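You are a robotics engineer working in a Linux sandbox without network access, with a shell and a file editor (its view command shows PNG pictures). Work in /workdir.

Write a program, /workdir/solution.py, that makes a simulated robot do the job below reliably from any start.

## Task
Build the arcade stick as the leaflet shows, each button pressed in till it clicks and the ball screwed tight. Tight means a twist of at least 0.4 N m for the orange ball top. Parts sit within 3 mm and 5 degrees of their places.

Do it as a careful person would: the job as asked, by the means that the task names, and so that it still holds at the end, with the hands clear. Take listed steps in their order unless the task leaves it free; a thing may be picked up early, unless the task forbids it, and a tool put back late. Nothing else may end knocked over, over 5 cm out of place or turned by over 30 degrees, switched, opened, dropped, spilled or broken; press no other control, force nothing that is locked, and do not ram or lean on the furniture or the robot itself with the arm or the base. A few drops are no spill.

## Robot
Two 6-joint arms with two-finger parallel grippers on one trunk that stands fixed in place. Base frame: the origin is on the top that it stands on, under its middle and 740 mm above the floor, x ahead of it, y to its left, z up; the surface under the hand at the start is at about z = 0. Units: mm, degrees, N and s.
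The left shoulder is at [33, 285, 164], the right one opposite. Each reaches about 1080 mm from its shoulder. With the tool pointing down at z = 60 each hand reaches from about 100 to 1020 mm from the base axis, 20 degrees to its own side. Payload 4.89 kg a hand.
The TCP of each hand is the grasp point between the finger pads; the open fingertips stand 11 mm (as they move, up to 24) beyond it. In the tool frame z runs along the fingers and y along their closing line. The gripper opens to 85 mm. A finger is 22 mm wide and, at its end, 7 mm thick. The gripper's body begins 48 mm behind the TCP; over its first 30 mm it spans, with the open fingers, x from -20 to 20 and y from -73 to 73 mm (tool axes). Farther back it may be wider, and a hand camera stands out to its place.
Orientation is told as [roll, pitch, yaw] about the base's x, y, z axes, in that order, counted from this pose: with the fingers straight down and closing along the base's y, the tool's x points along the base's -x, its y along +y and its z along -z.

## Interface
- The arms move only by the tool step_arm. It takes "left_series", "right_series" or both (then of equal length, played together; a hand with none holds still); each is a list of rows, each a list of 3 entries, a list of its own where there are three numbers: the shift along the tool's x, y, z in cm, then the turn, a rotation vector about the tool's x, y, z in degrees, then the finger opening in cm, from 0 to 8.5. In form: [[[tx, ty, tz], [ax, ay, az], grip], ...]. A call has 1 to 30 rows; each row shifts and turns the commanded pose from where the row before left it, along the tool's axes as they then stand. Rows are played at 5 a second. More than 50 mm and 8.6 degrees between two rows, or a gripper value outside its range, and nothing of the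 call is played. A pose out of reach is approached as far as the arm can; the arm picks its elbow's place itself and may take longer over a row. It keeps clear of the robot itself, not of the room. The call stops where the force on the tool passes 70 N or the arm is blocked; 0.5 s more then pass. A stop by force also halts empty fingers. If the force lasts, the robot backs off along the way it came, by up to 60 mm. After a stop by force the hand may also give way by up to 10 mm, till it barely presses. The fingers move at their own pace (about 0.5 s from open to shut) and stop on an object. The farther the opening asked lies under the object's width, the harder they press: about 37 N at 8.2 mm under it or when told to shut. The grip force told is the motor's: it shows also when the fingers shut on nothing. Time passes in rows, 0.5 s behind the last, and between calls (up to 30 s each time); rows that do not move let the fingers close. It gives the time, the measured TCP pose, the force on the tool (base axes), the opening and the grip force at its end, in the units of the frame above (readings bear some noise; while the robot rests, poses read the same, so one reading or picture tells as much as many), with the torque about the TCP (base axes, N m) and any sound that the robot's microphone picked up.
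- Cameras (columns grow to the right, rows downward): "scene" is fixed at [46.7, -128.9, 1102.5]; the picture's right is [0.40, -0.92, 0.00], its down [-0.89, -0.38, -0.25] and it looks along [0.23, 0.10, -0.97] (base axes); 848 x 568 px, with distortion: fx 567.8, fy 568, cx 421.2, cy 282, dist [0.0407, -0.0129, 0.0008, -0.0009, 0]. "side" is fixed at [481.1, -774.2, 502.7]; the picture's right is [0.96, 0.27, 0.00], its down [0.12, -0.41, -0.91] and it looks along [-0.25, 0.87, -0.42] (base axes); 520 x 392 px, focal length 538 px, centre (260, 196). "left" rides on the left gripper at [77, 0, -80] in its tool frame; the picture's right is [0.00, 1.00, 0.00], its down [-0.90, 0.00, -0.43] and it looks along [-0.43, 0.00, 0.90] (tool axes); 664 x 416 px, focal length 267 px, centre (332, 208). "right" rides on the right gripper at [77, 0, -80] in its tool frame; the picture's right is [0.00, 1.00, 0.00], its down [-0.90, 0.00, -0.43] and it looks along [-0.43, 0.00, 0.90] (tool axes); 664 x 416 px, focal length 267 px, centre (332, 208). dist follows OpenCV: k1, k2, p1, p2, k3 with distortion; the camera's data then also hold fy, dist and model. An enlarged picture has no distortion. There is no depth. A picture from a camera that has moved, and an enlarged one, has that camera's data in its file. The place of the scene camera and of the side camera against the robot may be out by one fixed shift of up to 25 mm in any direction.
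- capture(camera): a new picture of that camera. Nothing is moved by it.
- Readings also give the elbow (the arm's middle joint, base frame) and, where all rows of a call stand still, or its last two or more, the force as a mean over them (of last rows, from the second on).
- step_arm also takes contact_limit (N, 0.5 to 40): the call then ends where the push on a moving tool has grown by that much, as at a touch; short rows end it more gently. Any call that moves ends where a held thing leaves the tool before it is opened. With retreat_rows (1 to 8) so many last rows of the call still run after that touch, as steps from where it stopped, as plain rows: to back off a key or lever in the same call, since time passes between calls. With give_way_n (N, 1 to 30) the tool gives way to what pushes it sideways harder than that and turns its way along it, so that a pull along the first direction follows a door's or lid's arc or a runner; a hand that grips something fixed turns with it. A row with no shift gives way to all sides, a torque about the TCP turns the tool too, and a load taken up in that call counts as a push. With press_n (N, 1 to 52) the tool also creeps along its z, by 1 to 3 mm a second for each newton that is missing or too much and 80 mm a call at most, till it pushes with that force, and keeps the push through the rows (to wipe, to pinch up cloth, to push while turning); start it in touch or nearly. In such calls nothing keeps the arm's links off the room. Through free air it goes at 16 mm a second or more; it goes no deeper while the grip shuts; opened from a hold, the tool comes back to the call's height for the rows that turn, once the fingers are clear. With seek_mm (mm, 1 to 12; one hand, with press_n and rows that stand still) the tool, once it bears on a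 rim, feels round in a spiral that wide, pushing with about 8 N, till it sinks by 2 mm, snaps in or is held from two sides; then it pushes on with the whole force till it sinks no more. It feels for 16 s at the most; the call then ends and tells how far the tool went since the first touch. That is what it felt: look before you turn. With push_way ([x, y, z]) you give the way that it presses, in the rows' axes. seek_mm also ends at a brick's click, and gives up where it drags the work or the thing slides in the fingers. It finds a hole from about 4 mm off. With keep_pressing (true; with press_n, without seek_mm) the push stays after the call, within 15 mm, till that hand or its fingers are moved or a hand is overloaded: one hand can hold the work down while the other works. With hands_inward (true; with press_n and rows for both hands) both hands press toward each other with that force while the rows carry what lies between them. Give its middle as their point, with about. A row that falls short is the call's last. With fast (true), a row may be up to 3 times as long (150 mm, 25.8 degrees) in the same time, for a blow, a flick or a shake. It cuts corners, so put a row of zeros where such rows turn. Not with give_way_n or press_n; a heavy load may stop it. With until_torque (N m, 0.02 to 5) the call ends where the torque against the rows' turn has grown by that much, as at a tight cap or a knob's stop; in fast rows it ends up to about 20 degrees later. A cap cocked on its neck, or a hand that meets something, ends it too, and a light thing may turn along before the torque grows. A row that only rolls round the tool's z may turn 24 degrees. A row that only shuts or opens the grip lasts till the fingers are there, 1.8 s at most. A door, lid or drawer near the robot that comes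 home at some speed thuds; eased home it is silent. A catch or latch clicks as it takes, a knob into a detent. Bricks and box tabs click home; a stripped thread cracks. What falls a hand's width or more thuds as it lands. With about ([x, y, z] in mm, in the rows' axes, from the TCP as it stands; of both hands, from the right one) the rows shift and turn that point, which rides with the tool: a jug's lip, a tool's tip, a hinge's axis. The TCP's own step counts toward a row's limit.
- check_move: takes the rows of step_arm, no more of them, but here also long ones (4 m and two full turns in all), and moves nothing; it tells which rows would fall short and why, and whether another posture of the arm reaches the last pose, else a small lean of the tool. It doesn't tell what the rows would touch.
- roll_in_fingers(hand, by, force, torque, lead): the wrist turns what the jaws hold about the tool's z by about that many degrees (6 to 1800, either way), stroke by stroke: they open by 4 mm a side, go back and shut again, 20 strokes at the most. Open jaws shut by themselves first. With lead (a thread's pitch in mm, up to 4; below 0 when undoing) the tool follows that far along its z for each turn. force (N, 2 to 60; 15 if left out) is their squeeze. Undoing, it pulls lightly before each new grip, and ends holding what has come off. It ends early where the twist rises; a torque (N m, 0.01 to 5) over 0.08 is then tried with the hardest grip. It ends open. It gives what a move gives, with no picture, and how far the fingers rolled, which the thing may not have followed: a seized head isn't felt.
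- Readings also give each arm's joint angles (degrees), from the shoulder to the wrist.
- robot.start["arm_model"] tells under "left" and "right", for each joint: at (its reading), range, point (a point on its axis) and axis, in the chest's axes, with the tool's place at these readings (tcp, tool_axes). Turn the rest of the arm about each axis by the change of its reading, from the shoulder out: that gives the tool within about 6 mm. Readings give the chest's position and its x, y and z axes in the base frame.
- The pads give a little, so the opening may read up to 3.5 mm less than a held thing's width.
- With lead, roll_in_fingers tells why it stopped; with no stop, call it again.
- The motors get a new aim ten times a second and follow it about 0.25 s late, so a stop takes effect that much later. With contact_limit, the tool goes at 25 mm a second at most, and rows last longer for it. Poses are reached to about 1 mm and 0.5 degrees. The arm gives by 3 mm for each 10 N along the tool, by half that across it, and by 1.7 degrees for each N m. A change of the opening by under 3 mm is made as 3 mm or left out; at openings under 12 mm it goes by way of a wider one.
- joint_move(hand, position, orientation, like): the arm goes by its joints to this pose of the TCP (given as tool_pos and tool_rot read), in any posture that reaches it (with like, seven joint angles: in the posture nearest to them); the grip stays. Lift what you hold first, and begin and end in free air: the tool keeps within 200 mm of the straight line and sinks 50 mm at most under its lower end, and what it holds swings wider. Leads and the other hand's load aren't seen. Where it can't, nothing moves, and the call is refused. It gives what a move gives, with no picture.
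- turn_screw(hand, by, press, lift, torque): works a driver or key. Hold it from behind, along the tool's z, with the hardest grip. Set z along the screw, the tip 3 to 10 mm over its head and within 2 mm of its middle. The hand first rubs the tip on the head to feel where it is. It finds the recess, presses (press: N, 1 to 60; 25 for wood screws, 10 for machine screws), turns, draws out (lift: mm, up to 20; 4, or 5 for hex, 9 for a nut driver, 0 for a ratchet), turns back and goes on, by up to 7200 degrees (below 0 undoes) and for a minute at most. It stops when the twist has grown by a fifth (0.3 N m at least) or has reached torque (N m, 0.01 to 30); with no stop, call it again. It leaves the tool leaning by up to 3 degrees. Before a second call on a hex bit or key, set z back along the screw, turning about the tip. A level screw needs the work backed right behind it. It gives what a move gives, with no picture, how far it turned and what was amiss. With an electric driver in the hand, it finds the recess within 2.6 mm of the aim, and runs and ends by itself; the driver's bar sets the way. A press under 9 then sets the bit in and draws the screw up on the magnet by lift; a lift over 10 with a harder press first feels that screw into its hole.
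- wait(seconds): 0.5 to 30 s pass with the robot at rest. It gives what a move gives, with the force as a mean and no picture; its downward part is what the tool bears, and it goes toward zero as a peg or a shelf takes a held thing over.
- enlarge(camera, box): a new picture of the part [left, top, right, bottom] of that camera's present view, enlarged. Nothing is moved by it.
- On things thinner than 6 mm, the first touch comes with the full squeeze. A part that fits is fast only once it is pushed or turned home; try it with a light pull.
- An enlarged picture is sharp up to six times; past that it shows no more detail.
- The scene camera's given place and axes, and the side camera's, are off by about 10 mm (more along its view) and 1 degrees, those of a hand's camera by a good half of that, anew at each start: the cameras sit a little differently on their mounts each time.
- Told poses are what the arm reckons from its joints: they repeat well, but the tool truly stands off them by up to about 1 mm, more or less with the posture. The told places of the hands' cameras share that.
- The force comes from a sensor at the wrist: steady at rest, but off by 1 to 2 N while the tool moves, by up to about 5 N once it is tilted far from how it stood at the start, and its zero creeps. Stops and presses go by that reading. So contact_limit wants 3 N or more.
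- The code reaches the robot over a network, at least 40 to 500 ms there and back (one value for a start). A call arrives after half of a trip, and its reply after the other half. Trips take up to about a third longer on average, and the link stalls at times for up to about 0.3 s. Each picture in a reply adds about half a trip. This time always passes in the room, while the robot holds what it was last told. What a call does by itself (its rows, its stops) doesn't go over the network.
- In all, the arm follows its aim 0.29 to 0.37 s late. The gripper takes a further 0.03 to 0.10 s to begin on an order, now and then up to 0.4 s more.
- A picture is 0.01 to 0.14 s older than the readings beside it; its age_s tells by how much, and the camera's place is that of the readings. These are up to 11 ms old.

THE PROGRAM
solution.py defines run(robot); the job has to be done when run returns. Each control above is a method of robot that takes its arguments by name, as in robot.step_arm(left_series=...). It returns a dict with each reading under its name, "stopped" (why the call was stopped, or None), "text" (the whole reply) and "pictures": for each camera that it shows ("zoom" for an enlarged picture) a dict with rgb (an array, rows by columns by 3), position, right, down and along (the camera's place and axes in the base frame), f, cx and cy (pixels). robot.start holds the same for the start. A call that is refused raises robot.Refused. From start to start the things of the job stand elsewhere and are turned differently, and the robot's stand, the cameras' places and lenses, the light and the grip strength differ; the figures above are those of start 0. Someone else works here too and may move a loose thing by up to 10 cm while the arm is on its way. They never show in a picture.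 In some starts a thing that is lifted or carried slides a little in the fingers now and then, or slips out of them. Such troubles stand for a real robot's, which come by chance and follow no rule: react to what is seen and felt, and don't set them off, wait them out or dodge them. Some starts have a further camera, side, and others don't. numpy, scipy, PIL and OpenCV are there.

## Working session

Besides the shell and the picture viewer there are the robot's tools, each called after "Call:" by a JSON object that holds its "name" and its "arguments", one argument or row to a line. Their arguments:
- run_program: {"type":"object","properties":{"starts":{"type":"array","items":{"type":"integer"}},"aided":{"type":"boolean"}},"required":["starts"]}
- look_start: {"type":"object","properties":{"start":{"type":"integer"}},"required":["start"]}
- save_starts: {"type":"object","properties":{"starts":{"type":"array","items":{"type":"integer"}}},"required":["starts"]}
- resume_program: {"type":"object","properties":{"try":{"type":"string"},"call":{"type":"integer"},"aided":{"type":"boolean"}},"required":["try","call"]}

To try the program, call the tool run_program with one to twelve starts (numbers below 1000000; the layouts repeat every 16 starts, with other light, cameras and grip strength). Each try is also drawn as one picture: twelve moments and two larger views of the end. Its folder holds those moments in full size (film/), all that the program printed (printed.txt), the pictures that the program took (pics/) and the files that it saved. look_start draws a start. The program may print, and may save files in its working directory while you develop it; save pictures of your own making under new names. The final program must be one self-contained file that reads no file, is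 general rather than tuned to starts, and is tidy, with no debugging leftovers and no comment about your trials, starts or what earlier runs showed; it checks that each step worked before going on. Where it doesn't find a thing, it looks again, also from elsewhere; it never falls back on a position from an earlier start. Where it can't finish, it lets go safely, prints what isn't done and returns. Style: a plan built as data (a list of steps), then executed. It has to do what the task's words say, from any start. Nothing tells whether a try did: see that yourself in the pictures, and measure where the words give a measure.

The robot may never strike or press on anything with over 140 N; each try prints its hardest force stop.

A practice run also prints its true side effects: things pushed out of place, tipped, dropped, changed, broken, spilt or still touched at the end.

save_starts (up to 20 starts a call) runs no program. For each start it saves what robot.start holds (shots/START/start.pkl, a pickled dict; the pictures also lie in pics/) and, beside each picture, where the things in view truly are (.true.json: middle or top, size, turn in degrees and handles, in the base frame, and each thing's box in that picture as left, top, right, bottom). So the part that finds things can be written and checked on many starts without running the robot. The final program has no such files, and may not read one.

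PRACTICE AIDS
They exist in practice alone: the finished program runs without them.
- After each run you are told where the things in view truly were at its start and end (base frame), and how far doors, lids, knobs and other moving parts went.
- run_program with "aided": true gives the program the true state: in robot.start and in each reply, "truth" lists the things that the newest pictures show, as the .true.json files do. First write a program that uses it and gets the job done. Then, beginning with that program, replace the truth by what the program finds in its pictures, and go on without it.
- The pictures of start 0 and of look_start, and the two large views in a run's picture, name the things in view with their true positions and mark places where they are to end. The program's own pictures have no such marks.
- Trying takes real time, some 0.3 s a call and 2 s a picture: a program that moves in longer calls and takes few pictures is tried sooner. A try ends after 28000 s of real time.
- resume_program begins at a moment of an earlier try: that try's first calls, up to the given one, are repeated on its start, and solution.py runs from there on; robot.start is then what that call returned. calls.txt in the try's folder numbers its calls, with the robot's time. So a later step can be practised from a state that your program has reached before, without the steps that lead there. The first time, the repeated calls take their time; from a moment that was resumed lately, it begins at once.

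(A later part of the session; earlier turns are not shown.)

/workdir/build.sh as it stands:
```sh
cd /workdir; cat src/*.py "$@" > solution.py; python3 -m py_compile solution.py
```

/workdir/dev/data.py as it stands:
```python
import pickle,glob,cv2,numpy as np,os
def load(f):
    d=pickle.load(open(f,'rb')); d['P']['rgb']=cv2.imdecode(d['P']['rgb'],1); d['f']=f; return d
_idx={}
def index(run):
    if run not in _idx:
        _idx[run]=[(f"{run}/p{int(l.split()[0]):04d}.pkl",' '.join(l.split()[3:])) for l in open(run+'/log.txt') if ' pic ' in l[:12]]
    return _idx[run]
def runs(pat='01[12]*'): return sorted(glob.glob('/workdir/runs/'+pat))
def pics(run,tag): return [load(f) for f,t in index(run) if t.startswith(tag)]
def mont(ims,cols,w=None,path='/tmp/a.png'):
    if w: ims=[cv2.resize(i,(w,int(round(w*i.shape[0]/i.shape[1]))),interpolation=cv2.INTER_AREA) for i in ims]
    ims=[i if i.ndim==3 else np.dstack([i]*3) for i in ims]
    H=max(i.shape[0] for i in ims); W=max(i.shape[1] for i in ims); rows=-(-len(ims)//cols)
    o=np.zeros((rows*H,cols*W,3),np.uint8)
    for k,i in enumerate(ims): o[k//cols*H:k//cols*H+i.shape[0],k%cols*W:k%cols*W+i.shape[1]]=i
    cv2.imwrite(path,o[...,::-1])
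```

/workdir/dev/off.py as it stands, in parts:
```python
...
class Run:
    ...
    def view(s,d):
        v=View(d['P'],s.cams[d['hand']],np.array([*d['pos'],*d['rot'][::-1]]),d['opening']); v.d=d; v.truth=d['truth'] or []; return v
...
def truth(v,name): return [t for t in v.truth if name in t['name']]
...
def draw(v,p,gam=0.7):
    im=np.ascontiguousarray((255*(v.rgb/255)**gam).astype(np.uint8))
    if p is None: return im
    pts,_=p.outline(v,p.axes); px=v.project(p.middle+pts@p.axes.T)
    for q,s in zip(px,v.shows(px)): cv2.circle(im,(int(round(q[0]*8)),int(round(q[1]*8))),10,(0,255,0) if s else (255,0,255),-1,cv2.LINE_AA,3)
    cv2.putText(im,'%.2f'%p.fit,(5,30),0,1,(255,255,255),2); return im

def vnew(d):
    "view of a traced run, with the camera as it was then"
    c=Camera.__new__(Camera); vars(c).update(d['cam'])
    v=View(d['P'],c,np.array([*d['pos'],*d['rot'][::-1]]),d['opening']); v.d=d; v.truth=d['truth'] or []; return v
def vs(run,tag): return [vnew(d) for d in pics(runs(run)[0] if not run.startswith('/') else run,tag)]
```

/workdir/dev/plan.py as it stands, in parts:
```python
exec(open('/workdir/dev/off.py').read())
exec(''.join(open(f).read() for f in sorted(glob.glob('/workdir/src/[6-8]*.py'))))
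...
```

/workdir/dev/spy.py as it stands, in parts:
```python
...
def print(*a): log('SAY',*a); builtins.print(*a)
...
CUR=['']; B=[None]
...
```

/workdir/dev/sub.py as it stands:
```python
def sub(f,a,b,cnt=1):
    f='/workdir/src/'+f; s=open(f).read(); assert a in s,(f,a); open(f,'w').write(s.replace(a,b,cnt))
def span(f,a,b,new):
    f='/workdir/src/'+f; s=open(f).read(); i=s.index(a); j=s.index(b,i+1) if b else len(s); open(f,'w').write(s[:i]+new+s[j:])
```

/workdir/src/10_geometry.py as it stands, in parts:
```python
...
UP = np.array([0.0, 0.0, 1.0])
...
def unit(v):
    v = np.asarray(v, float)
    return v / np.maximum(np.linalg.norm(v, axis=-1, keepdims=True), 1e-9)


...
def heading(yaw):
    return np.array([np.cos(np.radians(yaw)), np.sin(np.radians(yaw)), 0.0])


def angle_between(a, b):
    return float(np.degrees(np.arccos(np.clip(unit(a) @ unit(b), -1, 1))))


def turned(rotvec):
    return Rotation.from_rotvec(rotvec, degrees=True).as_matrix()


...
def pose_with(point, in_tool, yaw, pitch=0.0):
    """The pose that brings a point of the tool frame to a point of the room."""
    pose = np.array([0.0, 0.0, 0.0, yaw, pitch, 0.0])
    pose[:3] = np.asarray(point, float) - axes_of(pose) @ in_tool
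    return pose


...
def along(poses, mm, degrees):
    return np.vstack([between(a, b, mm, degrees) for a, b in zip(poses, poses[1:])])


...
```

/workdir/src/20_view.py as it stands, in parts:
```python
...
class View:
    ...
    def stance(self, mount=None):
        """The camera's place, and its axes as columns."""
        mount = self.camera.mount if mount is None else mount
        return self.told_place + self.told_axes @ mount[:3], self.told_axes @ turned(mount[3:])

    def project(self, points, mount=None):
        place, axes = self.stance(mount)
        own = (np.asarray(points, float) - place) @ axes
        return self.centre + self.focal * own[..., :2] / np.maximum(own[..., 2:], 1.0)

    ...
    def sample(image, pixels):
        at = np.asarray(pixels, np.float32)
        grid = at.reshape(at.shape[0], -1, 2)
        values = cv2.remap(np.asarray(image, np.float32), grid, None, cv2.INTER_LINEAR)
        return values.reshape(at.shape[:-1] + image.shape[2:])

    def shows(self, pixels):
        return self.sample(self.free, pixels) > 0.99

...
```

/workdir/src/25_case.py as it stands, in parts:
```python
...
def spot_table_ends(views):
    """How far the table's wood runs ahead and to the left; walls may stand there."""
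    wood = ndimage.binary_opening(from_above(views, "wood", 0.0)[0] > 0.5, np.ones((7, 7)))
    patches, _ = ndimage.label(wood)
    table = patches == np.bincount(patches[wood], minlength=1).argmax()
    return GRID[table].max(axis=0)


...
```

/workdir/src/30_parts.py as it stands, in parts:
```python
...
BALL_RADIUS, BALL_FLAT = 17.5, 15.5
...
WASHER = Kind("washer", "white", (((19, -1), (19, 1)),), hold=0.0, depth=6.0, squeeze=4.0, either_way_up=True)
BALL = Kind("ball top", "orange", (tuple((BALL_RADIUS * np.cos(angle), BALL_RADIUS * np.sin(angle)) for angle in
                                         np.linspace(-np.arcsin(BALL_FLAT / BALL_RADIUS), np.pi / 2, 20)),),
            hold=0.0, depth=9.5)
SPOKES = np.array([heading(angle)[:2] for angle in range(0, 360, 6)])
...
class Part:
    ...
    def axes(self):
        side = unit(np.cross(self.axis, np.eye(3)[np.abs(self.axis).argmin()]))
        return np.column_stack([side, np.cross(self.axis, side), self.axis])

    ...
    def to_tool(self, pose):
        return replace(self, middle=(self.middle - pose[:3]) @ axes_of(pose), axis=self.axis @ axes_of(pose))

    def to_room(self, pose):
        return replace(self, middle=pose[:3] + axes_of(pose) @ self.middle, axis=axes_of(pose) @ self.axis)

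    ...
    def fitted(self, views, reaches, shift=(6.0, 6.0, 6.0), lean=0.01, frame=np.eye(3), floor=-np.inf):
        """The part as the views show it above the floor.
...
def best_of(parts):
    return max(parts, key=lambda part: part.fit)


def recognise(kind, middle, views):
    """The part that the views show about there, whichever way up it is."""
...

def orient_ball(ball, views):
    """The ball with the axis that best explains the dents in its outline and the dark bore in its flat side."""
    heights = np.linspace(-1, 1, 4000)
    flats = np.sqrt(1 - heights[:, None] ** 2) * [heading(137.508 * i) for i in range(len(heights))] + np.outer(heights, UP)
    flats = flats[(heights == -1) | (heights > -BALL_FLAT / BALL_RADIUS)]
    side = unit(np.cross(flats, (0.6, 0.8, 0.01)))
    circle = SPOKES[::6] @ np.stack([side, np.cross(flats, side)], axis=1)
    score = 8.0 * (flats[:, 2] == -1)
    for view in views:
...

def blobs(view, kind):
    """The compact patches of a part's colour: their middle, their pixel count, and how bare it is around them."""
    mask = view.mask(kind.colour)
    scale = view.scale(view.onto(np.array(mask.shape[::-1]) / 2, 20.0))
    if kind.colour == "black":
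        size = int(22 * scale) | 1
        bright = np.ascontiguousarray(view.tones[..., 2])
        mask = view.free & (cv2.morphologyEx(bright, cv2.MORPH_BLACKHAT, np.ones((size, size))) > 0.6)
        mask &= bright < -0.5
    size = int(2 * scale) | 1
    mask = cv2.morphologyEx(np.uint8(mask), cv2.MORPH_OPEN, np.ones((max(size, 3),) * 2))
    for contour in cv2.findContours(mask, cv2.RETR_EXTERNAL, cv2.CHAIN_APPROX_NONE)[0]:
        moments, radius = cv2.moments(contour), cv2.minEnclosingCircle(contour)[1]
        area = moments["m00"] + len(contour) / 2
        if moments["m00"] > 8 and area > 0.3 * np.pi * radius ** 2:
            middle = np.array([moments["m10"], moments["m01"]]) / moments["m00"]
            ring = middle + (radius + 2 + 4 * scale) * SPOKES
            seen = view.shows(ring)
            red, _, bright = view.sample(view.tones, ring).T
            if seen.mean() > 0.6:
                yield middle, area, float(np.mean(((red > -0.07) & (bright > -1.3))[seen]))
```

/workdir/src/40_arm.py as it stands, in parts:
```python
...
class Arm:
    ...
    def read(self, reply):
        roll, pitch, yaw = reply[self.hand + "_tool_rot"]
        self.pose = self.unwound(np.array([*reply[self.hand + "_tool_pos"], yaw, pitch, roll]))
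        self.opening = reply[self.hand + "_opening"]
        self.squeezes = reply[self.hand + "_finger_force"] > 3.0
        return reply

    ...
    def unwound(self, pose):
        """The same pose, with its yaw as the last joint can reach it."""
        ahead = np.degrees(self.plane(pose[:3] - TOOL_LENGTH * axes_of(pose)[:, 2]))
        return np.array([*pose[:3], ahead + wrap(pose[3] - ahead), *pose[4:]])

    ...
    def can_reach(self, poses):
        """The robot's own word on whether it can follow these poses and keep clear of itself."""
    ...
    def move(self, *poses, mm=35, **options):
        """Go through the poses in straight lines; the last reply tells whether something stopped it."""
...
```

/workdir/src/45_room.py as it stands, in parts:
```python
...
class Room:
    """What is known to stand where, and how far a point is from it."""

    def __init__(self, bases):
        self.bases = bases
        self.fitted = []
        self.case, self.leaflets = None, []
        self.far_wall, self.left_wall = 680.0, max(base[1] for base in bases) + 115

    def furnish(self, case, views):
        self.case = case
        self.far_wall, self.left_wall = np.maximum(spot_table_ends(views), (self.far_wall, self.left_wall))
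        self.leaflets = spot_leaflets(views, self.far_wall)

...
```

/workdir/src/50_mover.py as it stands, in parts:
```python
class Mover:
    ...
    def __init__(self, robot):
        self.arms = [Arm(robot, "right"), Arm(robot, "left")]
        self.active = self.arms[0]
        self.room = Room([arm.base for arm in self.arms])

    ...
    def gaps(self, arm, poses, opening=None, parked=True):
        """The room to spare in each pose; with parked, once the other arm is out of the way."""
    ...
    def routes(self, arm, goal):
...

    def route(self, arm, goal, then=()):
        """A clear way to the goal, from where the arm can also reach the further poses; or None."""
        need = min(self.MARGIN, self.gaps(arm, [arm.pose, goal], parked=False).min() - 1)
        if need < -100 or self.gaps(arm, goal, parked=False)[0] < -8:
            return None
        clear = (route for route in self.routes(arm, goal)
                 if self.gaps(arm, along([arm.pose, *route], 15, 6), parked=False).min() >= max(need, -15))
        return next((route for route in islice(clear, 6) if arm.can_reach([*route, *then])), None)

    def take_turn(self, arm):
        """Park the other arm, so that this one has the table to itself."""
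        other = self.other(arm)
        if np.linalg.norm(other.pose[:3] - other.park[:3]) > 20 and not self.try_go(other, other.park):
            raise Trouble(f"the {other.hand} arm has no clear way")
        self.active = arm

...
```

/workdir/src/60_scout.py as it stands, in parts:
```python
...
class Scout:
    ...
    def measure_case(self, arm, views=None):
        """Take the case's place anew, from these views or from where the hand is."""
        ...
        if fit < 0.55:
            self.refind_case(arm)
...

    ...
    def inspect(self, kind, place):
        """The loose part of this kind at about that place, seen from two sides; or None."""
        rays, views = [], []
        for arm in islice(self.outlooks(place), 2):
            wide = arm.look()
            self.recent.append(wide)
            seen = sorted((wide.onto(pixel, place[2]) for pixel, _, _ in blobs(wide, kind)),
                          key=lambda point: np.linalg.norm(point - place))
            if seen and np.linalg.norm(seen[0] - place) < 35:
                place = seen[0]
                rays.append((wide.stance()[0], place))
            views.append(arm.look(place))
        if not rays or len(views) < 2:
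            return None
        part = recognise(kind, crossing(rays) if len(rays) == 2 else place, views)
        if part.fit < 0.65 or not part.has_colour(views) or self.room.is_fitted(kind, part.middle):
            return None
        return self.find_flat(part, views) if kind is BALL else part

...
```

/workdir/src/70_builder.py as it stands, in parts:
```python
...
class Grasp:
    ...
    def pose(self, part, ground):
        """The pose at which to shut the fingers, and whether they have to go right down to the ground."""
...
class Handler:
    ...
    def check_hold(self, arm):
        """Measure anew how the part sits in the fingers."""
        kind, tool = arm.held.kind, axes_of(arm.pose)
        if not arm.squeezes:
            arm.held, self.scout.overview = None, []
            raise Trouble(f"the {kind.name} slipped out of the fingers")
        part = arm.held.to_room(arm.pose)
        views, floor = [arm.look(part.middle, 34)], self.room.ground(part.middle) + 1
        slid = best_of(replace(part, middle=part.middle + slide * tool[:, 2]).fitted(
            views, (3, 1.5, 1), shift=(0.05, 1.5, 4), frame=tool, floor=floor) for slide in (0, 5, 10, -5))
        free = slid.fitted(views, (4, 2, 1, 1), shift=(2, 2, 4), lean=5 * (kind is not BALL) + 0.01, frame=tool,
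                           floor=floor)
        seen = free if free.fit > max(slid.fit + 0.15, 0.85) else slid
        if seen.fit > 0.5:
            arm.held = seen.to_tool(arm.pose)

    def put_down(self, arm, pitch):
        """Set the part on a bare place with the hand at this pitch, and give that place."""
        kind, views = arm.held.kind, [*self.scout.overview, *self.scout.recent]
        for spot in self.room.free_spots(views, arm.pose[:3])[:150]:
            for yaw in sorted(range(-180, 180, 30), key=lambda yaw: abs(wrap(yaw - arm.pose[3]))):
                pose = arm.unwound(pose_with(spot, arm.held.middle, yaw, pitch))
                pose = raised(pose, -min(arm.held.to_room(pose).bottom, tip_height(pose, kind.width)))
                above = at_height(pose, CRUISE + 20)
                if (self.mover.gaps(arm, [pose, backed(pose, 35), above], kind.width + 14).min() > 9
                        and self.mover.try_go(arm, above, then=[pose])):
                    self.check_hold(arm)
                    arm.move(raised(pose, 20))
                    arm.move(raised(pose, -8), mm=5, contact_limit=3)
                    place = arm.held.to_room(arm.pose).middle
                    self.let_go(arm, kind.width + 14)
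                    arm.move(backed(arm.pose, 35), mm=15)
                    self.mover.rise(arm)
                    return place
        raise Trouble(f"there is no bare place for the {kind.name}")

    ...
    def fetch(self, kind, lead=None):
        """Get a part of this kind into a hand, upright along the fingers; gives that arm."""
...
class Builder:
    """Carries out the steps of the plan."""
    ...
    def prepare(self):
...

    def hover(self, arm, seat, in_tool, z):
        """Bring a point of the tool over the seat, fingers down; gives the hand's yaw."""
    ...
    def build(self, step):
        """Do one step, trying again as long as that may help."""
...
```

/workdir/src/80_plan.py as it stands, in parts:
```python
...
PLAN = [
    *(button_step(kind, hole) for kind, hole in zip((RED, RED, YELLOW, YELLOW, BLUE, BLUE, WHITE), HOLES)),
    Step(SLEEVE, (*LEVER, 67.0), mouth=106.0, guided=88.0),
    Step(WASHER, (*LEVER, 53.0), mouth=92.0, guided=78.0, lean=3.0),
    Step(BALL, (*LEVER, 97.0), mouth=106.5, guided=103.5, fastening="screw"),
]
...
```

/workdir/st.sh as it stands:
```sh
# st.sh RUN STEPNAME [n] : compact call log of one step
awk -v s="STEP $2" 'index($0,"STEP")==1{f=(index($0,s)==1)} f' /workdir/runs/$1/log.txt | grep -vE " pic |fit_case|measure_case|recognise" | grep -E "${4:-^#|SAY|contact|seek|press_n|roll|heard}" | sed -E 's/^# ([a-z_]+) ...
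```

View /tmp/a1.png

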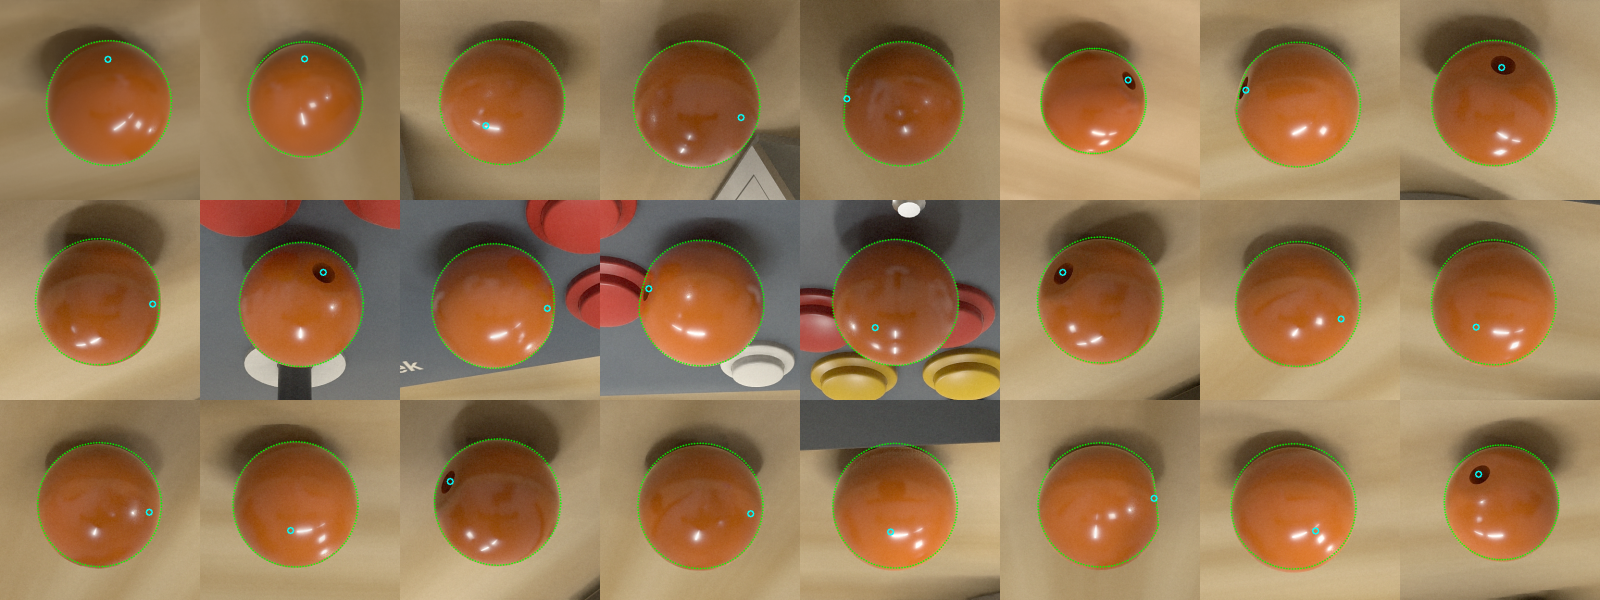

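View /tmp/a.png

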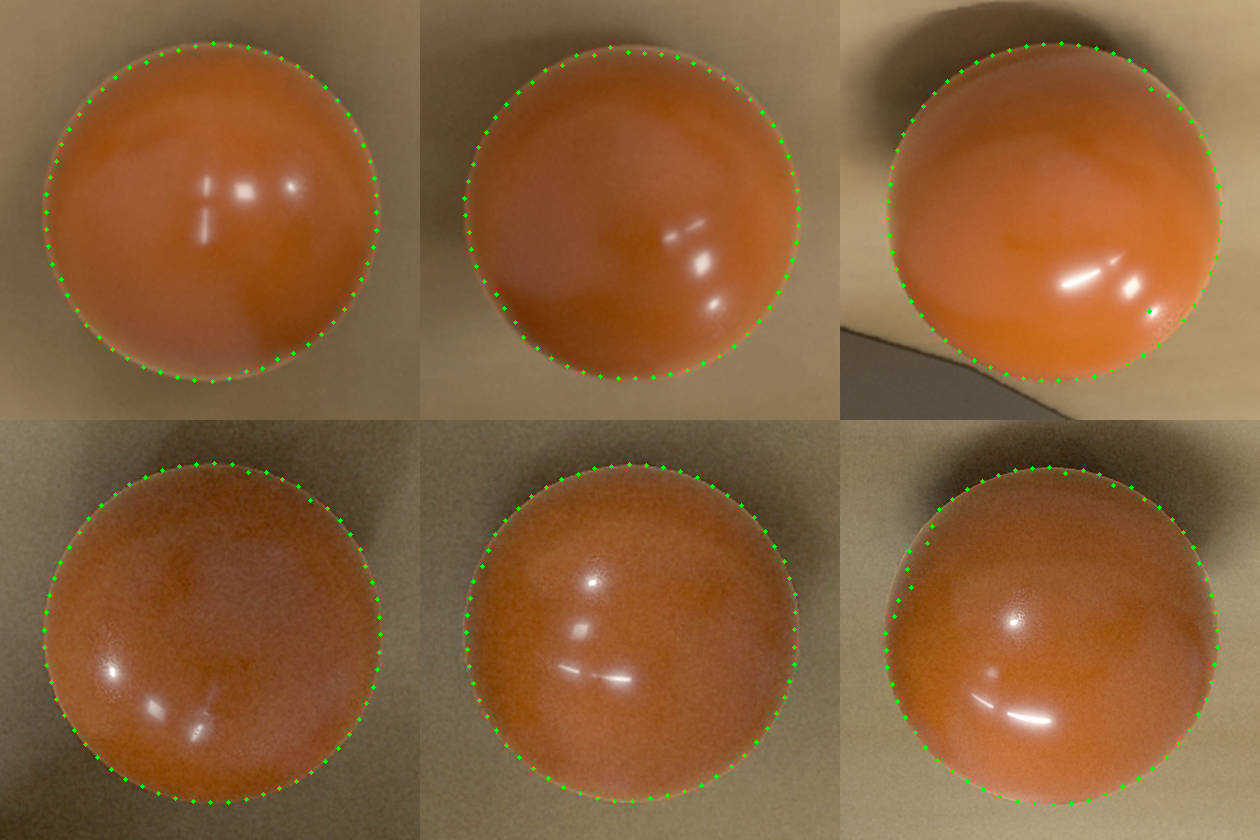

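```bash
cd /workdir && cat > /tmp/t14.py <<'EOF'
exec(open('/workdir/dev/off.py').read())
def polar(ball,view):
    sight = view.stance()[0] - ball.middle; sine = BALL_RADIUS / np.linalg.norm(sight)
    sp=np.array([heading(a)[:2] for a in range(0,360,2)])
    rim = np.column_stack([np.sqrt(1 - sine ** 2) * sp, np.full(len(sp), sine)]) @ replace(ball, axis=unit(sight)).axes.T
    out=np.arange(3,-4,-0.1)
    px=view.project(ball.middle+(BALL_RADIUS+out)[:,None,None]*rim[None])
    return view.sample(view.tones,px)
ims=[]
for V in (vs('016_start15','inspectZ ball')[:2]+vs('016_start15','find_flat')[:2],vs('016_start14','inspectZ ball')[:2]+vs('016_start14','find_flat')[:2],vs('014_start9','inspectZ ball')[:2]+vs('014_start9','find_flat')[:4]):
    p=recognise(BALL,np.array(truth(V[0],'ball')[0]['centre'],float),V[:2])
    for v in V:
        t=polar(p,v); d=t-t[8:16].mean(0)
        a=np.hstack([cv2.applyColorMap(np.uint8(np.clip(x*255,0,255)),cv2.COLORMAP_TURBO)[...,::-1] for x in (d[...,0]/0.5+0.1,d[...,2]/1.0+0.5)])
        a[30,::4]=255
        ims.append(cv2.resize(a,None,fx=2,fy=2,interpolation=cv2.INTER_NEAREST))
mont(ims,2)
EOF
python3 /tmp/t14.py
```

```text
(no output)
```

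View /tmp/a.png

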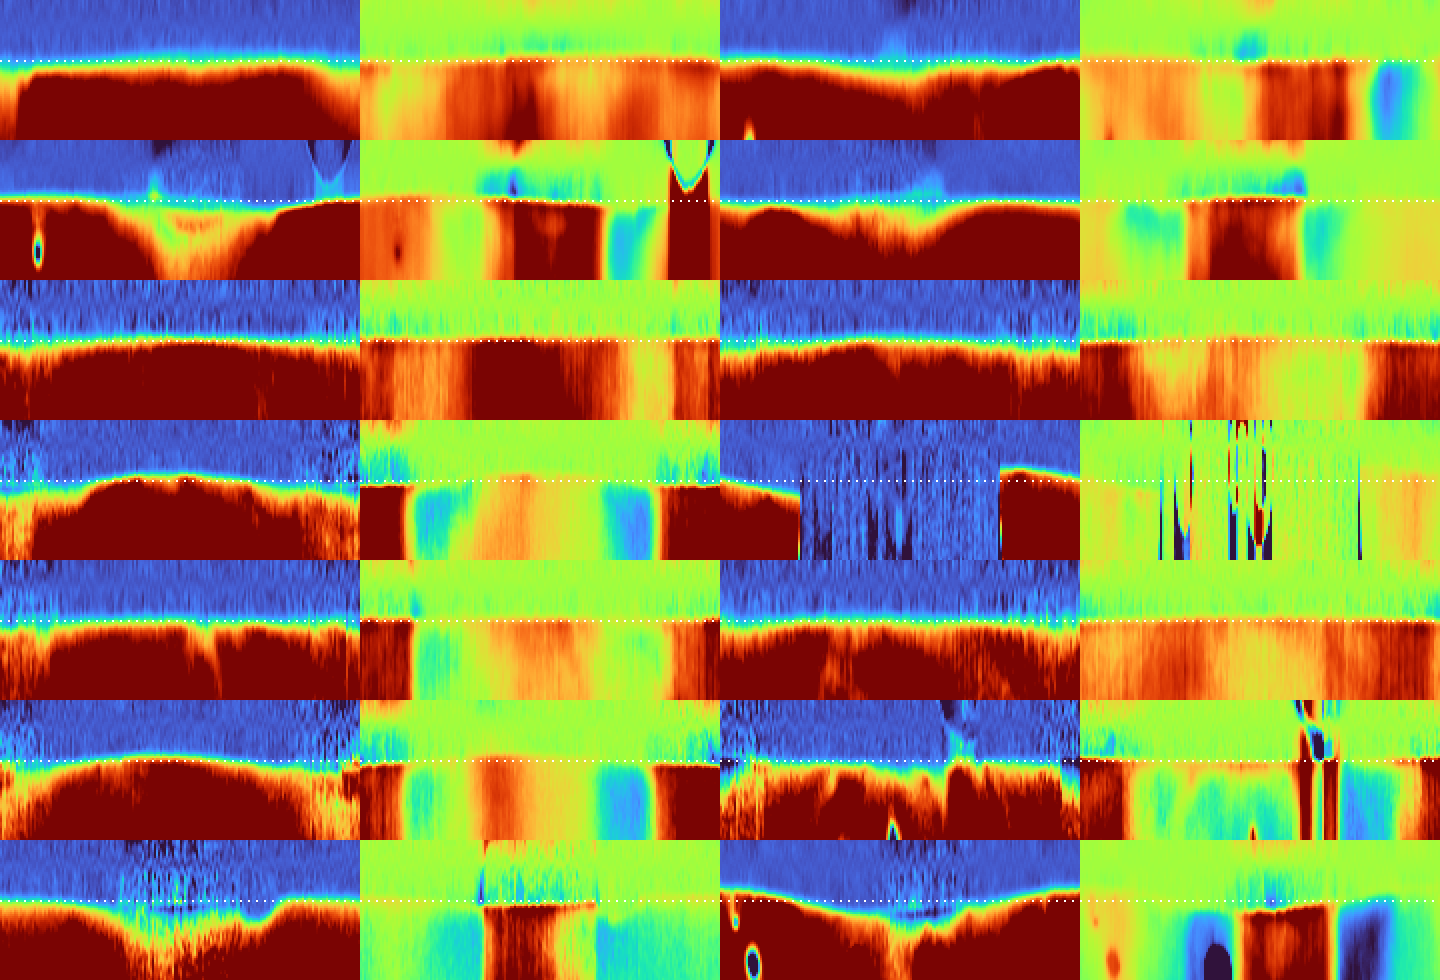

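```bash
cd /workdir && cat > /tmp/e.py <<'EOF'
exec(open('/workdir/dev/sub.py').read())
span('30_parts.py','def orient_ball','def blobs','''def ball_outline(ball, view):
    """Directions from the ball's middle to its outline in a view, the outline's radius along each, and where it shows.

    The rim mirrors the table, so the outline is the outermost place that differs from what lies behind it.
    """
    sight = view.stance()[0] - ball.middle
    sine = BALL_RADIUS / np.linalg.norm(sight)
    rim = np.column_stack([np.sqrt(1 - sine ** 2) * SPOKES, np.full(len(SPOKES), sine)])
    rim = rim @ replace(ball, axis=unit(sight)).axes.T
    radii = BALL_RADIUS + np.arange(2.0, -3.5, -0.1)
    pixels = view.project(ball.middle + radii[:, None, None] * rim)
    tones = view.sample(cv2.GaussianBlur(view.tones, (0, 0), 1.2), pixels)
    red, _, bright = np.moveaxis(tones - tones[:6].mean(axis=0), 2, 0)
    covered = np.maximum.accumulate(np.clip(np.maximum(red / 0.1, np.abs(bright) / 0.2) - 0.5, 0, 1))
    return rim, radii[-1] + 0.1 * covered.sum(axis=0), view.shows(pixels).all(axis=0) & (red[-1] > 0.15)


def orient_ball(ball, views):
    """The ball with the axis that best explains the dents in its outline and the dark bore in its flat side."""
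    heights = np.linspace(-1, 1, 4000)
    flats = np.sqrt(1 - heights[:, None] ** 2) * [heading(137.508 * i) for i in range(len(heights))]
    flats = (flats + np.outer(heights, UP))[(heights == -1) | (heights > -BALL_FLAT / BALL_RADIUS)]
    side = unit(np.cross(flats, (0.6, 0.8, 0.01)))
    circle = SPOKES[::6] @ np.stack([side, np.cross(flats, side)], axis=1)
    score = 8.0 * (flats[:, 2] == -1)
    for view in views:
        sight = view.stance()[0] - ball.middle
        rim, radii, seen = ball_outline(ball, view)
        across, deep = flats @ rim.T, np.abs(flats @ unit(sight - BALL_RADIUS * rim).T)
        cut = np.arccos(BALL_FLAT / np.maximum(BALL_RADIUS * np.hypot(across, deep), BALL_FLAT))
        misfit = (radii - BALL_RADIUS * np.cos(np.maximum(cut - np.arctan2(deep, across), 0)))[:, seen]
        drift = np.column_stack([SPOKES, np.ones(len(SPOKES))])[seen]
        for limit in (1.0, 0.4):
            misfit -= np.clip(misfit, -limit, limit) @ drift @ np.linalg.pinv(drift)
        score -= np.minimum((misfit / 0.4) ** 2, 2).sum(axis=1)

        middles = ball.middle + BALL_FLAT * flats[:, None]
        bore, face = (view.sample(view.tones[..., 2], view.project(middles + radius * circle)) for radius in (1.8, 5))
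        facing = np.clip((flats @ unit(sight) - 0.2) / 0.3, 0, 1)
        score += 40 * facing * (np.clip(np.median(face, axis=1) - bore.mean(axis=1), 0, 0.9) - 0.3)
    global DBG; DBG = score[1:].max() - score[0]
    return replace(ball, axis=-flats[score.argmax()])


''')
EOF
python3 /tmp/e.py; cat > /tmp/t11.py <<'EOF'
exec(open('/workdir/dev/off.py').read())
import sys,time
ims=[]
for run in runs(sys.argv[1]):
    idx=index(run); grp=[]
    for k,(f,t) in enumerate(idx):
        if t.startswith('inspectZ ball'): grp=(grp if idx[k-2][1].startswith('inspectZ') and len(grp)<2 else [])+[f]
        if t.startswith('find_flat'):
            grp.append(f)
            if k+1==len(idx) or not idx[k+1][1].startswith('find_flat'):
                V=[vnew(load(g)) for g in grp]; t0=truth(V[0],'ball')
                if not t0: continue
                p=recognise(BALL,np.array(t0[0]['centre'],float),V[:2]); o=orient_ball(p,V); m=DBG
                print(run[-10:],len(V),t0[0]['tilt'],'est %.0f'%o.tilt,'m %.0f'%m,'az %.0f'%np.degrees(np.arctan2(o.axis[1],o.axis[0])),'| subsets',[(int(q.tilt),int(angle_between(q.axis,o.axis)),int(DBG)) for S in (V[:2],V[:3],V[:4]) for q in [orient_ball(p,S)]])
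EOF
python3 /tmp/t11.py '01[456]*'
```

```text
014_start0 4 0 est 0 m -5 az -180 | subsets [(0, 0, -6), (0, 0, -6), (0, 0, -4)]
014_start9 6 85 est 84 m 23 az 164 | subsets [(0, 83, -7), (0, 83, -6), (0, 83, -6)]
014_start9 5 85 est 88 m 32 az -142 | subsets [(76, 12, 4), (88, 0, 8), (88, 0, 29)]
014_start9 6 89 est 88 m 17 az 68 | subsets [(0, 88, -5), (88, 0, 14), (88, 0, 15)]
014_start9 5 89 est 91 m 26 az -6 | subsets [(90, 0, 10), (90, 0, 26), (90, 0, 26)]
014_start9 4 89 est 88 m 15 az -5 | subsets [(88, 0, 15), (88, 0, 15), (88, 0, 15)]
014_start9 5 89 est 88 m 34 az -5 | subsets [(88, 0, 21), (88, 0, 33), (88, 0, 33)]
014_start9 5 89 est 87 m 46 az 13 | subsets [(86, 0, 15), (86, 0, 22), (86, 0, 22)]
014_start9 5 89 est 87 m 43 az 13 | subsets [(86, 0, 21), (86, 0, 36), (86, 0, 43)]
015_start9 5 85 est 86 m 7 az 163 | subsets [(71, 15, 3), (71, 15, 3), (71, 15, 3)]
015_start9 6 85 est 86 m 22 az 163 | subsets [(71, 15, 3), (71, 15, 3), (71, 15, 3)]
015_start9 5 0 est 0 m -6 az -180 | subsets [(0, 0, -5), (0, 0, -4), (0, 0, -5)]
016_start1 5 0 est 0 m -6 az -180 | subsets [(0, 0, -5), (0, 0, -6), (0, 0, -6)]
16_start11 5 0 est 0 m -5 az -180 | subsets [(0, 0, -7), (0, 0, -7), (0, 0, -7)]
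16_start14 6 0 est 0 m -8 az -180 | subsets [(0, 0, -7), (0, 0, 0), (0, 0, -7)]
16_start15 4 0 est 0 m -7 az -180 | subsets [(0, 0, -6), (0, 0, -7), (0, 0, -7)]
16_start15 3 108 est 106 m 0 az 3 | subsets [(106, 0, 0), (106, 0, 0), (106, 0, 0)]
16_start15 3 108 est 0 m -1 az -180 | subsets [(0, 0, -1), (0, 0, -1), (0, 0, -1)]
16_start15 4 108 est 0 m -2 az -180 | subsets [(0, 0, -6), (0, 0, -6), (0, 0, -2)]
16_start15 3 108 est 0 m -2 az -180 | subsets [(0, 0, -1), (0, 0, -1), (0, 0, -1)]
16_start15 3 108 est 0 m -2 az -180 | subsets [(0, 0, -2), (0, 0, -2), (0, 0, -2)]
16_start15 4 108 est 0 m -2 az -180 | subsets [(0, 0, -6), (0, 0, -6), (0, 0, -2)]
16_start15 4 0 est 0 m -5 az -180 | subsets [(0, 0, -4), (0, 0, -6), (0, 0, -5)]
16_start15 4 0 est 0 m -7 az -180 | subsets [(0, 0, -6), (0, 0, -6), (0, 0, -6)]
16_start15 5 0 est 0 m -8 az -180 | subsets [(0, 0, -7), (0, 0, -2), (0, 0, -3)]
016_start3 5 0 est 0 m -6 az -180 | subsets [(0, 0, -5), (0, 0, -6), (0, 0, -7)]
```

```bash
cd /workdir && cat > /tmp/t15.py <<'EOF'
exec(open('/workdir/dev/off.py').read())
V=vs('016_start14','inspectZ ball')[:2]+vs('016_start14','find_flat')
p=recognise(BALL,np.array(truth(V[0],'ball')[0]['centre'],float),V[:2])
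for v in V: print(v.pose,v.d['kw'],v.d['hand'],v.project(p.middle))
mont([draw(v,p) for v in V],3,400)
EOF
python3 /tmp/t15.py
```

```text
[244.5 200.2 136.5 -74.9   0.2  -0.1] {'camera': 'right', 'box': [262, 177, 422, 277]} right [328.92 210.9 ]
[223.7 170.2 136.1   0.   -0.1   0. ] {'camera': 'right', 'box': [260, 176, 420, 276]} right [335.04 212.13]
[203.1 171.4  87.6  -0.2 -27.1   0.1] {'camera': 'right', 'box': [273, 186, 407, 270]} right [333.32 213.72]
[241.2 121.2  87.4  75.1 -26.8   0.1] {'camera': 'right', 'box': [273, 186, 408, 271]} right [340.1  217.33]
[298.9 144.7  87.2 150.  -26.7   0.1] {'camera': 'right', 'box': [273, 187, 407, 271]} right [336.96 222.  ]
[255.3 222.   87.5 -90.1 -27.   -0.2] {'camera': 'right', 'box': [274, 186, 408, 270]} right [323.46 214.7 ]
```

View /tmp/a.png

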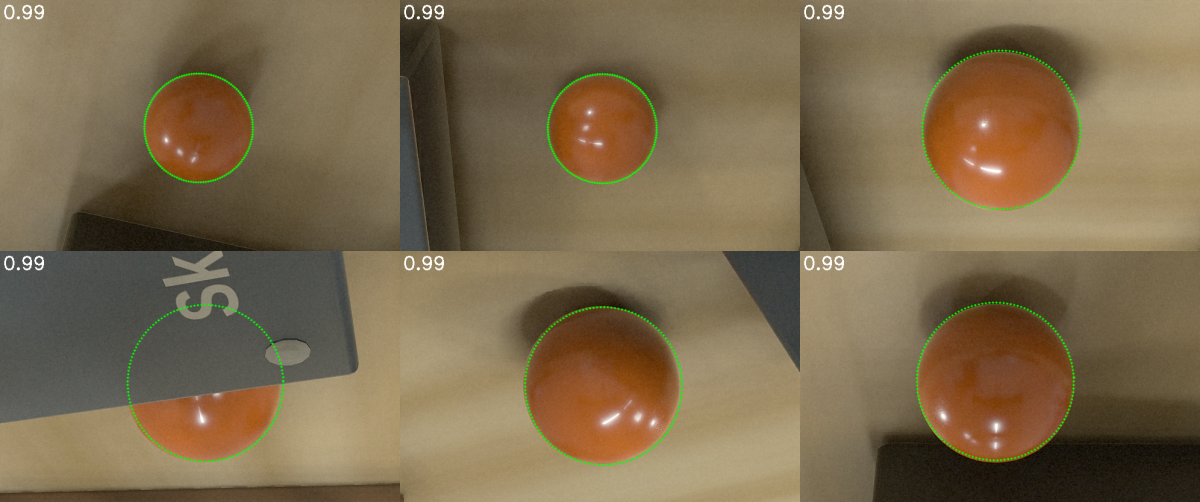

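```bash
cd /workdir && cat > /tmp/e.py <<'EOF'
exec(open('/workdir/dev/sub.py').read())
sub('30_parts.py','''        rim, radii, seen = ball_outline(ball, view)
''','''        rim, radii, seen = ball_outline(ball, view)
        if seen.mean() < 0.7:
            continue
''')
sub('30_parts.py','score = 8.0 * (flats','score = 6.0 * (flats')
# room
sub('45_room.py','''    def __init__(self, bases):
        self.bases = bases
        self.fitted = []
        self.case, self.leaflets = None, []
        self.far_wall, self.left_wall = 680.0, max(base[1] for base in bases) + 115

    def furnish(self, case, views):
        self.case = case
        self.far_wall, self.left_wall = np.maximum(spot_table_ends(views), (self.far_wall, self.left_wall))
''','''    def __init__(self, arms):
        self.bases = [arm.base for arm in arms]
        self.fitted = []
        self.case, self.leaflets = None, []
        self.nearest_walls = 680.0, max(base[1] for base in self.bases) + 115
        self.far_wall, self.left_wall = self.nearest_walls
        self.far_wall = max(self.far_wall, *(arm.pose[0] + 70 for arm in arms))

    def furnish(self, case, views):
        self.case = case
        self.far_wall, self.left_wall = np.maximum(spot_table_ends(views), self.nearest_walls)
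''')
sub('50_mover.py','Room([arm.base for arm in self.arms])','Room(self.arms)')
span('50_mover.py','    def route(self','    def take_turn','''    def route(self, arm, goal, then=()):
        """A clear way to the goal, from where the arm can also reach the further poses; or None."""
        here, there = self.gaps(arm, [arm.pose, goal], parked=False)
        if there < -8:
            return None
        for margin in (self.MARGIN, 3.0):
            need = max(min(margin, here - 1, there - 1), -15)
            clear = list(islice((route for route in self.routes(arm, goal) if self.gaps(
                arm, along([arm.pose, *route], 15, 6), parked=False).min() >= need), 4))
            if clear:
                return next((route for route in clear if arm.can_reach([*route, *then])), None)
        return None

''')
EOF
python3 /tmp/e.py; ./st.sh 016_start12 washer 24; echo; ./st.sh 016_start1 washer 24; echo; ./st.sh 016_start3 washer 14
```

```text
inspect <washer [324.  317.8  22.8] ax[  0   0 100] fit0.98> 
  408 r step 2 cl=8 [324.2,317.7,75.2] [0.0,0.1,-0.1] F [-0.4,-0.7,0.8] op 52.1 0.1
approach <right yaw0 p0 turn0> 
  411 r step 3 cl=5 [322.4,317.5,39.7] [0.0,0.0,-0.1] F [-0.3,-0.2,0.6] op 52.1 0.1
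pick <right yaw0 p0 turn0> <washer [-1.   0.  17.1] ax[   0    0 -100] fit1.00>
check_hold <washer [-1.   1.6 17. ] ax[   0    0 -100] fit0.90>
check_hold <washer [-0.6  1.9 16.4] ax[   1   -5 -100] fit0.98>
  422 r step 7 cl=4 [295.1,167.0,98.6] [0.0,0.0,0.4] F [-0.1,-0.5,0.3] op 37.6 17.7 LIMIT
  423 r step 3 press_n=5 seek_mm=2.5 [295.3,168.0,95.5] [-0.3,0.0,-0.1] F [0.1,-0.7,0.6] op 37.6 18.4 went: [0.4,0.9,0.2] : it sank and bears again,or is held from two sides
check_hold <washer [-0.6  1.9 16.4] ax[   1   -5 -100] fit0.98>
check_hold <washer [-0.6  1.9 16.4] ax[   1   -5 -100] fit0.98>
  430 r step 7 cl=4 [295.2,166.5,97.3] [0.5,0.1,0.5] F [0.0,-0.5,-0.3] op 37.6 18.5 LIMIT
  431 r step 3 press_n=5 seek_mm=2.5 [295.9,167.7,95.0] [-0.4,-0.2,0.5] F [-0.4,-1.6,0.5] op 37.6 17.8 went: [0.4,1.0,-0.1] : it sank and bears again,or is held from two sides
check_hold <washer [-0.6  1.9 16.4] ax[   1   -5 -100] fit0.98>
SAY washer: there is no bare place for the washer
check_hold <washer [-0.6  1.9 16.4] ax[   1   -5 -100] fit0.98>
check_hold <washer [-0.6  1.9 16.4] ax[   1   -5 -100] fit0.98>
  443 r step 7 cl=4 [295.4,167.0,94.8] [0.2,0.0,0.0] F [-0.8,-1.0,0.6] op 37.6 17.8 LIMIT
  444 r step 3 press_n=5 seek_mm=2.5 [295.7,166.1,94.4] [0.7,-0.2,0.0] F [-0.2,-0.3,0.8] op 37.6 17.8 went: [0.0,-1.0,0.0] : it sank and bears again,or is held from two sides
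  445 r step 4 cl=4 [295.8,166.3,93.9] [0.7,-0.2,0.0] F [-0.9,-0.4,0.3] op 37.6 18.0 LIMIT
check_hold <washer [-0.6  1.9 16.4] ax[   1   -5 -100] fit0.98>
insert 
at_seat 
SAY washer: the washer is not home

inspect <washer [320.5 262.1  22.9] ax[  0   0 100] fit1.00> 
  432 r step 2 cl=8 [320.5,262.0,75.1] [-0.1,0.0,0.2] F [-0.3,-0.3,1.2] op 52.4 0.1
approach <right yaw0 p0 turn0> 
  435 r step 4 cl=5 [321.0,262.3,39.6] [0.3,0.0,-0.3] F [-0.4,0.3,0.6] op 52.4 0.1
pick <right yaw0 p0 turn0> <washer [ 0.   0.  16.8] ax[   0    1 -100] fit1.00>
check_hold <washer [ 0.  -1.  16.6] ax[   0    1 -100] fit1.00>
check_hold <washer [ 0.  -1.5 16.3] ax[   0    1 -100] fit1.00>
  446 r step 7 cl=4 [297.8,68.1,95.1] [0.0,0.0,0.3] F [-0.2,0.1,0.5] op 36.8 17.0 LIMIT
  447 r step 3 press_n=5 seek_mm=2.5 [297.7,67.6,87.8] [0.0,-0.2,0.2] F [-0.2,0.3,0.8] op 33.6 0.1 went: [0.2,-0.3,-5.4] : the held thing left the tool
  448 r step 2 cl=4 [297.8,67.4,78.9] [0.0,-0.1,0.2] F [-0.5,0.4,0.8] op 33.6 0.3
SAY washer: the washer slipped out of the fingers
at_seat <washer [-3.7 81.7 53.4] ax[  0  -1 100] fit0.91> 
at_seat <washer [-3.7 81.8 53.3] ax[  0  -1 100] fit0.92> 
build 

inspect <washer [252.7 251.3  23.1] ax[  0   0 100] fit1.00> 
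  417 r step 2 cl=8 [252.7,251.3,74.4] [0.1,-0.1,0.0] F [0.6,-0.2,0.5] op 52.4 0.2
approach <right yaw0 p0 turn0> 
  420 r step 4 cl=5 [252.3,251.2,39.7] [0.0,0.4,0.0] F [-0.2,0.0,-0.2] op 52.4 0.0
pick <right yaw0 p0 turn0> <washer [-0.3  0.  16.5] ax[   1    0 -100] fit1.00>
check_hold <washer [-0.3  1.1 15.9] ax[   1    0 -100] fit0.99>
check_hold <washer [-0.3  0.8 15.9] ax[   1    0 -100] fit0.98>
  431 r step 7 cl=4 [295.7,67.3,98.8] [0.3,0.0,0.3] F [0.0,-0.3,-0.2] op 37.7 18.9 LIMIT
  432 r step 3 press_n=5 seek_mm=2.5 [294.8,65.8,74.8] [0.0,0.4,-1.0] F [-0.5,1.2,0.6] op 37.7 18.9 went: [-0.6,-1.0,0.1] : it sank and bears again,or is held from two sides
check_hold <washer [-0.8  1.3 15.2] ax[  -9   -1 -100] fit0.88>
insert 
at_seat <washer [-3.8 81.7 53.4] ax[ -1  -1 100] fit0.89> 
build 
```

```bash
cd /workdir && cat > /tmp/t16.py <<'EOF'
exec(open('/workdir/dev/off.py').read())
ims=[]
for r in ('016_start12','016_start1'):
    V=vs(r,'pickZ washer')[:1]+vs(r,'check_holdZ washer')[:3]
    for v in V:
        ims.append(draw(v,None)); print(r,v.pose,[(t['name'],t['centre'],t['tilt']) for t in v.truth if any(k in t['name'] for k in('washer','sleeve','lever'))])
mont(ims,4,400)
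EOF
python3 /tmp/t16.py
```

```text
016_start12 [324.2 317.7  75.2  -0.1   0.1   0. ] [('lever sleeve', [296.0, 167.0, 67.0], 0), ('dust washer', [325.0, 316.0, 23.0], 0)]
016_start12 [293.6 167.9 155.5  -0.1   0.    0. ] [('lever sleeve', [296.0, 167.0, 67.0], 0), ('dust washer', [295.0, 168.0, 139.0], 3)]
016_start12 [294.3 166.7 120.5   0.4   0.    0. ] [('lever sleeve', [296.0, 167.0, 67.0], 0), ('dust washer', [296.0, 167.0, 104.0], 3)]
016_start12 [295.3 168.   95.5  -0.1   0.   -0.3] [('lever sleeve', [296.0, 168.0, 67.0], 0), ('dust washer', [297.0, 168.0, 80.0], 34)]
016_start1 [320.5 262.   75.1   0.2   0.   -0.1] [('lever sleeve', [296.0, 67.0, 67.0], 0), ('dust washer', [321.0, 263.0, 23.0], 0)]
016_start1 [296.4  66.4 155.6   0.3   0.   -0.1] [('lever sleeve', [296.0, 67.0, 67.0], 0), ('dust washer', [296.0, 66.0, 139.0], 3)]
016_start1 [296.4  66.8 121.    0.3   0.    0. ] [('lever sleeve', [296.0, 67.0, 67.0], 0), ('dust washer', [296.0, 66.0, 104.0], 3)]
```

View /tmp/a.png

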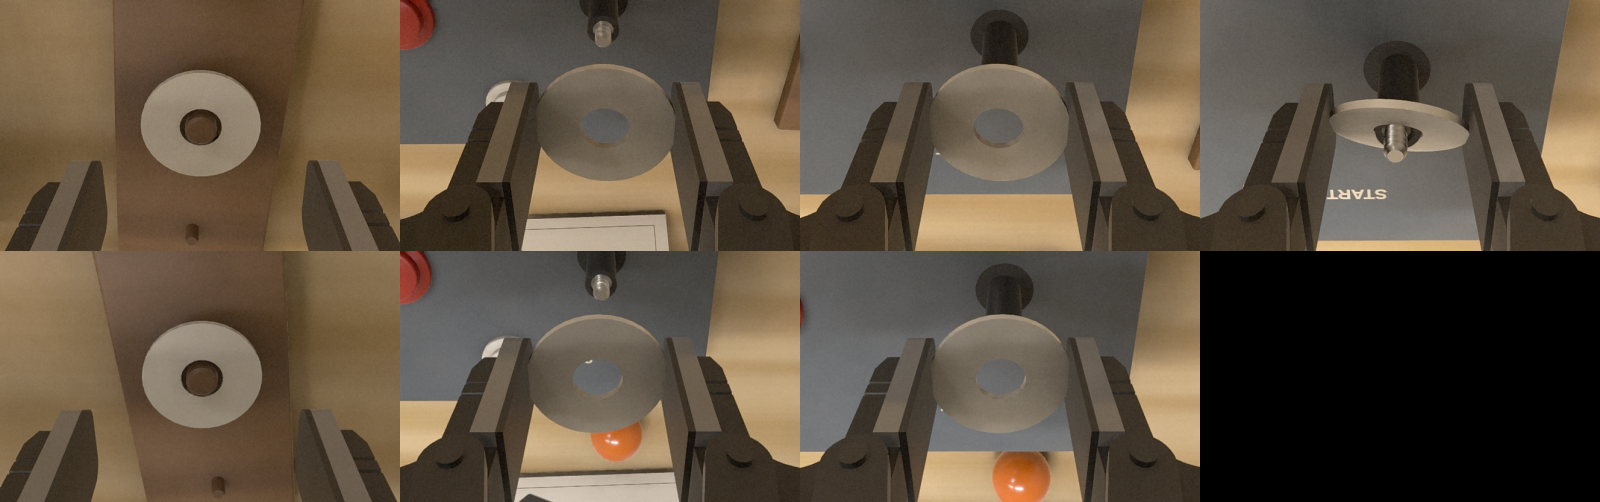

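```bash
cd /workdir && cat > /tmp/e.py <<'EOF'
exec(open('/workdir/dev/sub.py').read())
span('70_builder.py','        free = slid.fitted(views','    def put_down','''        seen = slid
        if kind is not BALL:
            swings = (0,) if slid.fit > 0.8 else (0, -15, 15, -30, 30, -45, 45)
            free = best_of(replace(slid, axis=turned(swing * tool[:, 1]) @ slid.axis).fitted(
                views, (4, 2, 1, 1), shift=(2, 2, 4), lean=6, frame=tool, floor=floor) for swing in swings)
            seen = free if free.fit > max(slid.fit + 0.15, 0.85) else slid
        if seen.fit > 0.5:
            arm.held = seen.to_tool(arm.pose)

''')
EOF
python3 /tmp/e.py
cat > dev/exp_washer.py <<'EOF'

def level_pitch(held):
    a=held.axis*(-1 if held.axis[2]>0 else 1)
    return float(np.degrees(np.arctan2(a[0],-a[2])))
def _run(robot):
    b=Builder(robot); b.prepare(); b.build(PLAN[7]); step=PLAN[8]; CUR[0]='washer'
    arm=b.handler.fetch(WASHER); yaw=b.hover(arm,step.seat,arm.held.middle,155)
    def over(z,off=(0,0)):
        return arm.unwound(pose_with(b.room.case.to_room([step.seat[0]+off[0],step.seat[1]+off[1],z]),arm.held.middle,yaw,np.clip(level_pitch(arm.held),-25,25)))
    def tr():
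        t=[x for x in robot.seen if 'washer' in x['name']]
        return (t[0]['centre'],t[0]['tilt']) if t else None
    for mode,off in EXP:
        arm.move(over(104)); b.handler.check_hold(arm); b.scout.measure_case(arm)
        arm.move(over(95,off)); arm.move(over(86,off),mm=5,contact_limit=4); e1=(arm.pose-over(86,off))
        c=b.room.case; c0=(c.x,c.y)
        if mode=='plain':
            r=arm.move(over(76,off),mm=5,contact_limit=4)
        else:
            radii,drop,lim=mode; n=int(6.0/drop); P=[]
            for i in range(n*8):
                P.append(over(85.5-drop*i/8,np.array(off)+radii[(i//8)%len(radii)]*heading(45*i)[:2]))
            r=arm.move(*P,contact_limit=lim); z1=arm.pose[2]-over(0)[2]
            r2=arm.move(over(76,off),mm=5,contact_limit=4)
        z=arm.pose[2]-over(0)[2]
        b.handler.check_hold(arm); t=tr(); b.scout.measure_case(arm); c=b.room.case
        print('X',mode,off,'e',e1[:2],'stop',bool(r['stopped']),'z %.1f'%z,'held',arm.held.middle,'pitch %.0f'%level_pitch(arm.held),t,'case moved',np.array([c.x,c.y])-c0)
        arm.move(over(104),mm=8)
EOF
echo 'W=((0.7,1.4),0.5,12); EXP=[(W,o) for o in ((0,0),(0.8,0),(-0.8,0),(0,0.8),(0,-0.8),(1.3,0),(-1.3,0),(0,1.3),(0,-1.3),(1,1))]' > /tmp/exp.py; ./build.sh dev/spy.py dev/exp_washer.py /tmp/exp.py
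```

```text
(no output)
```

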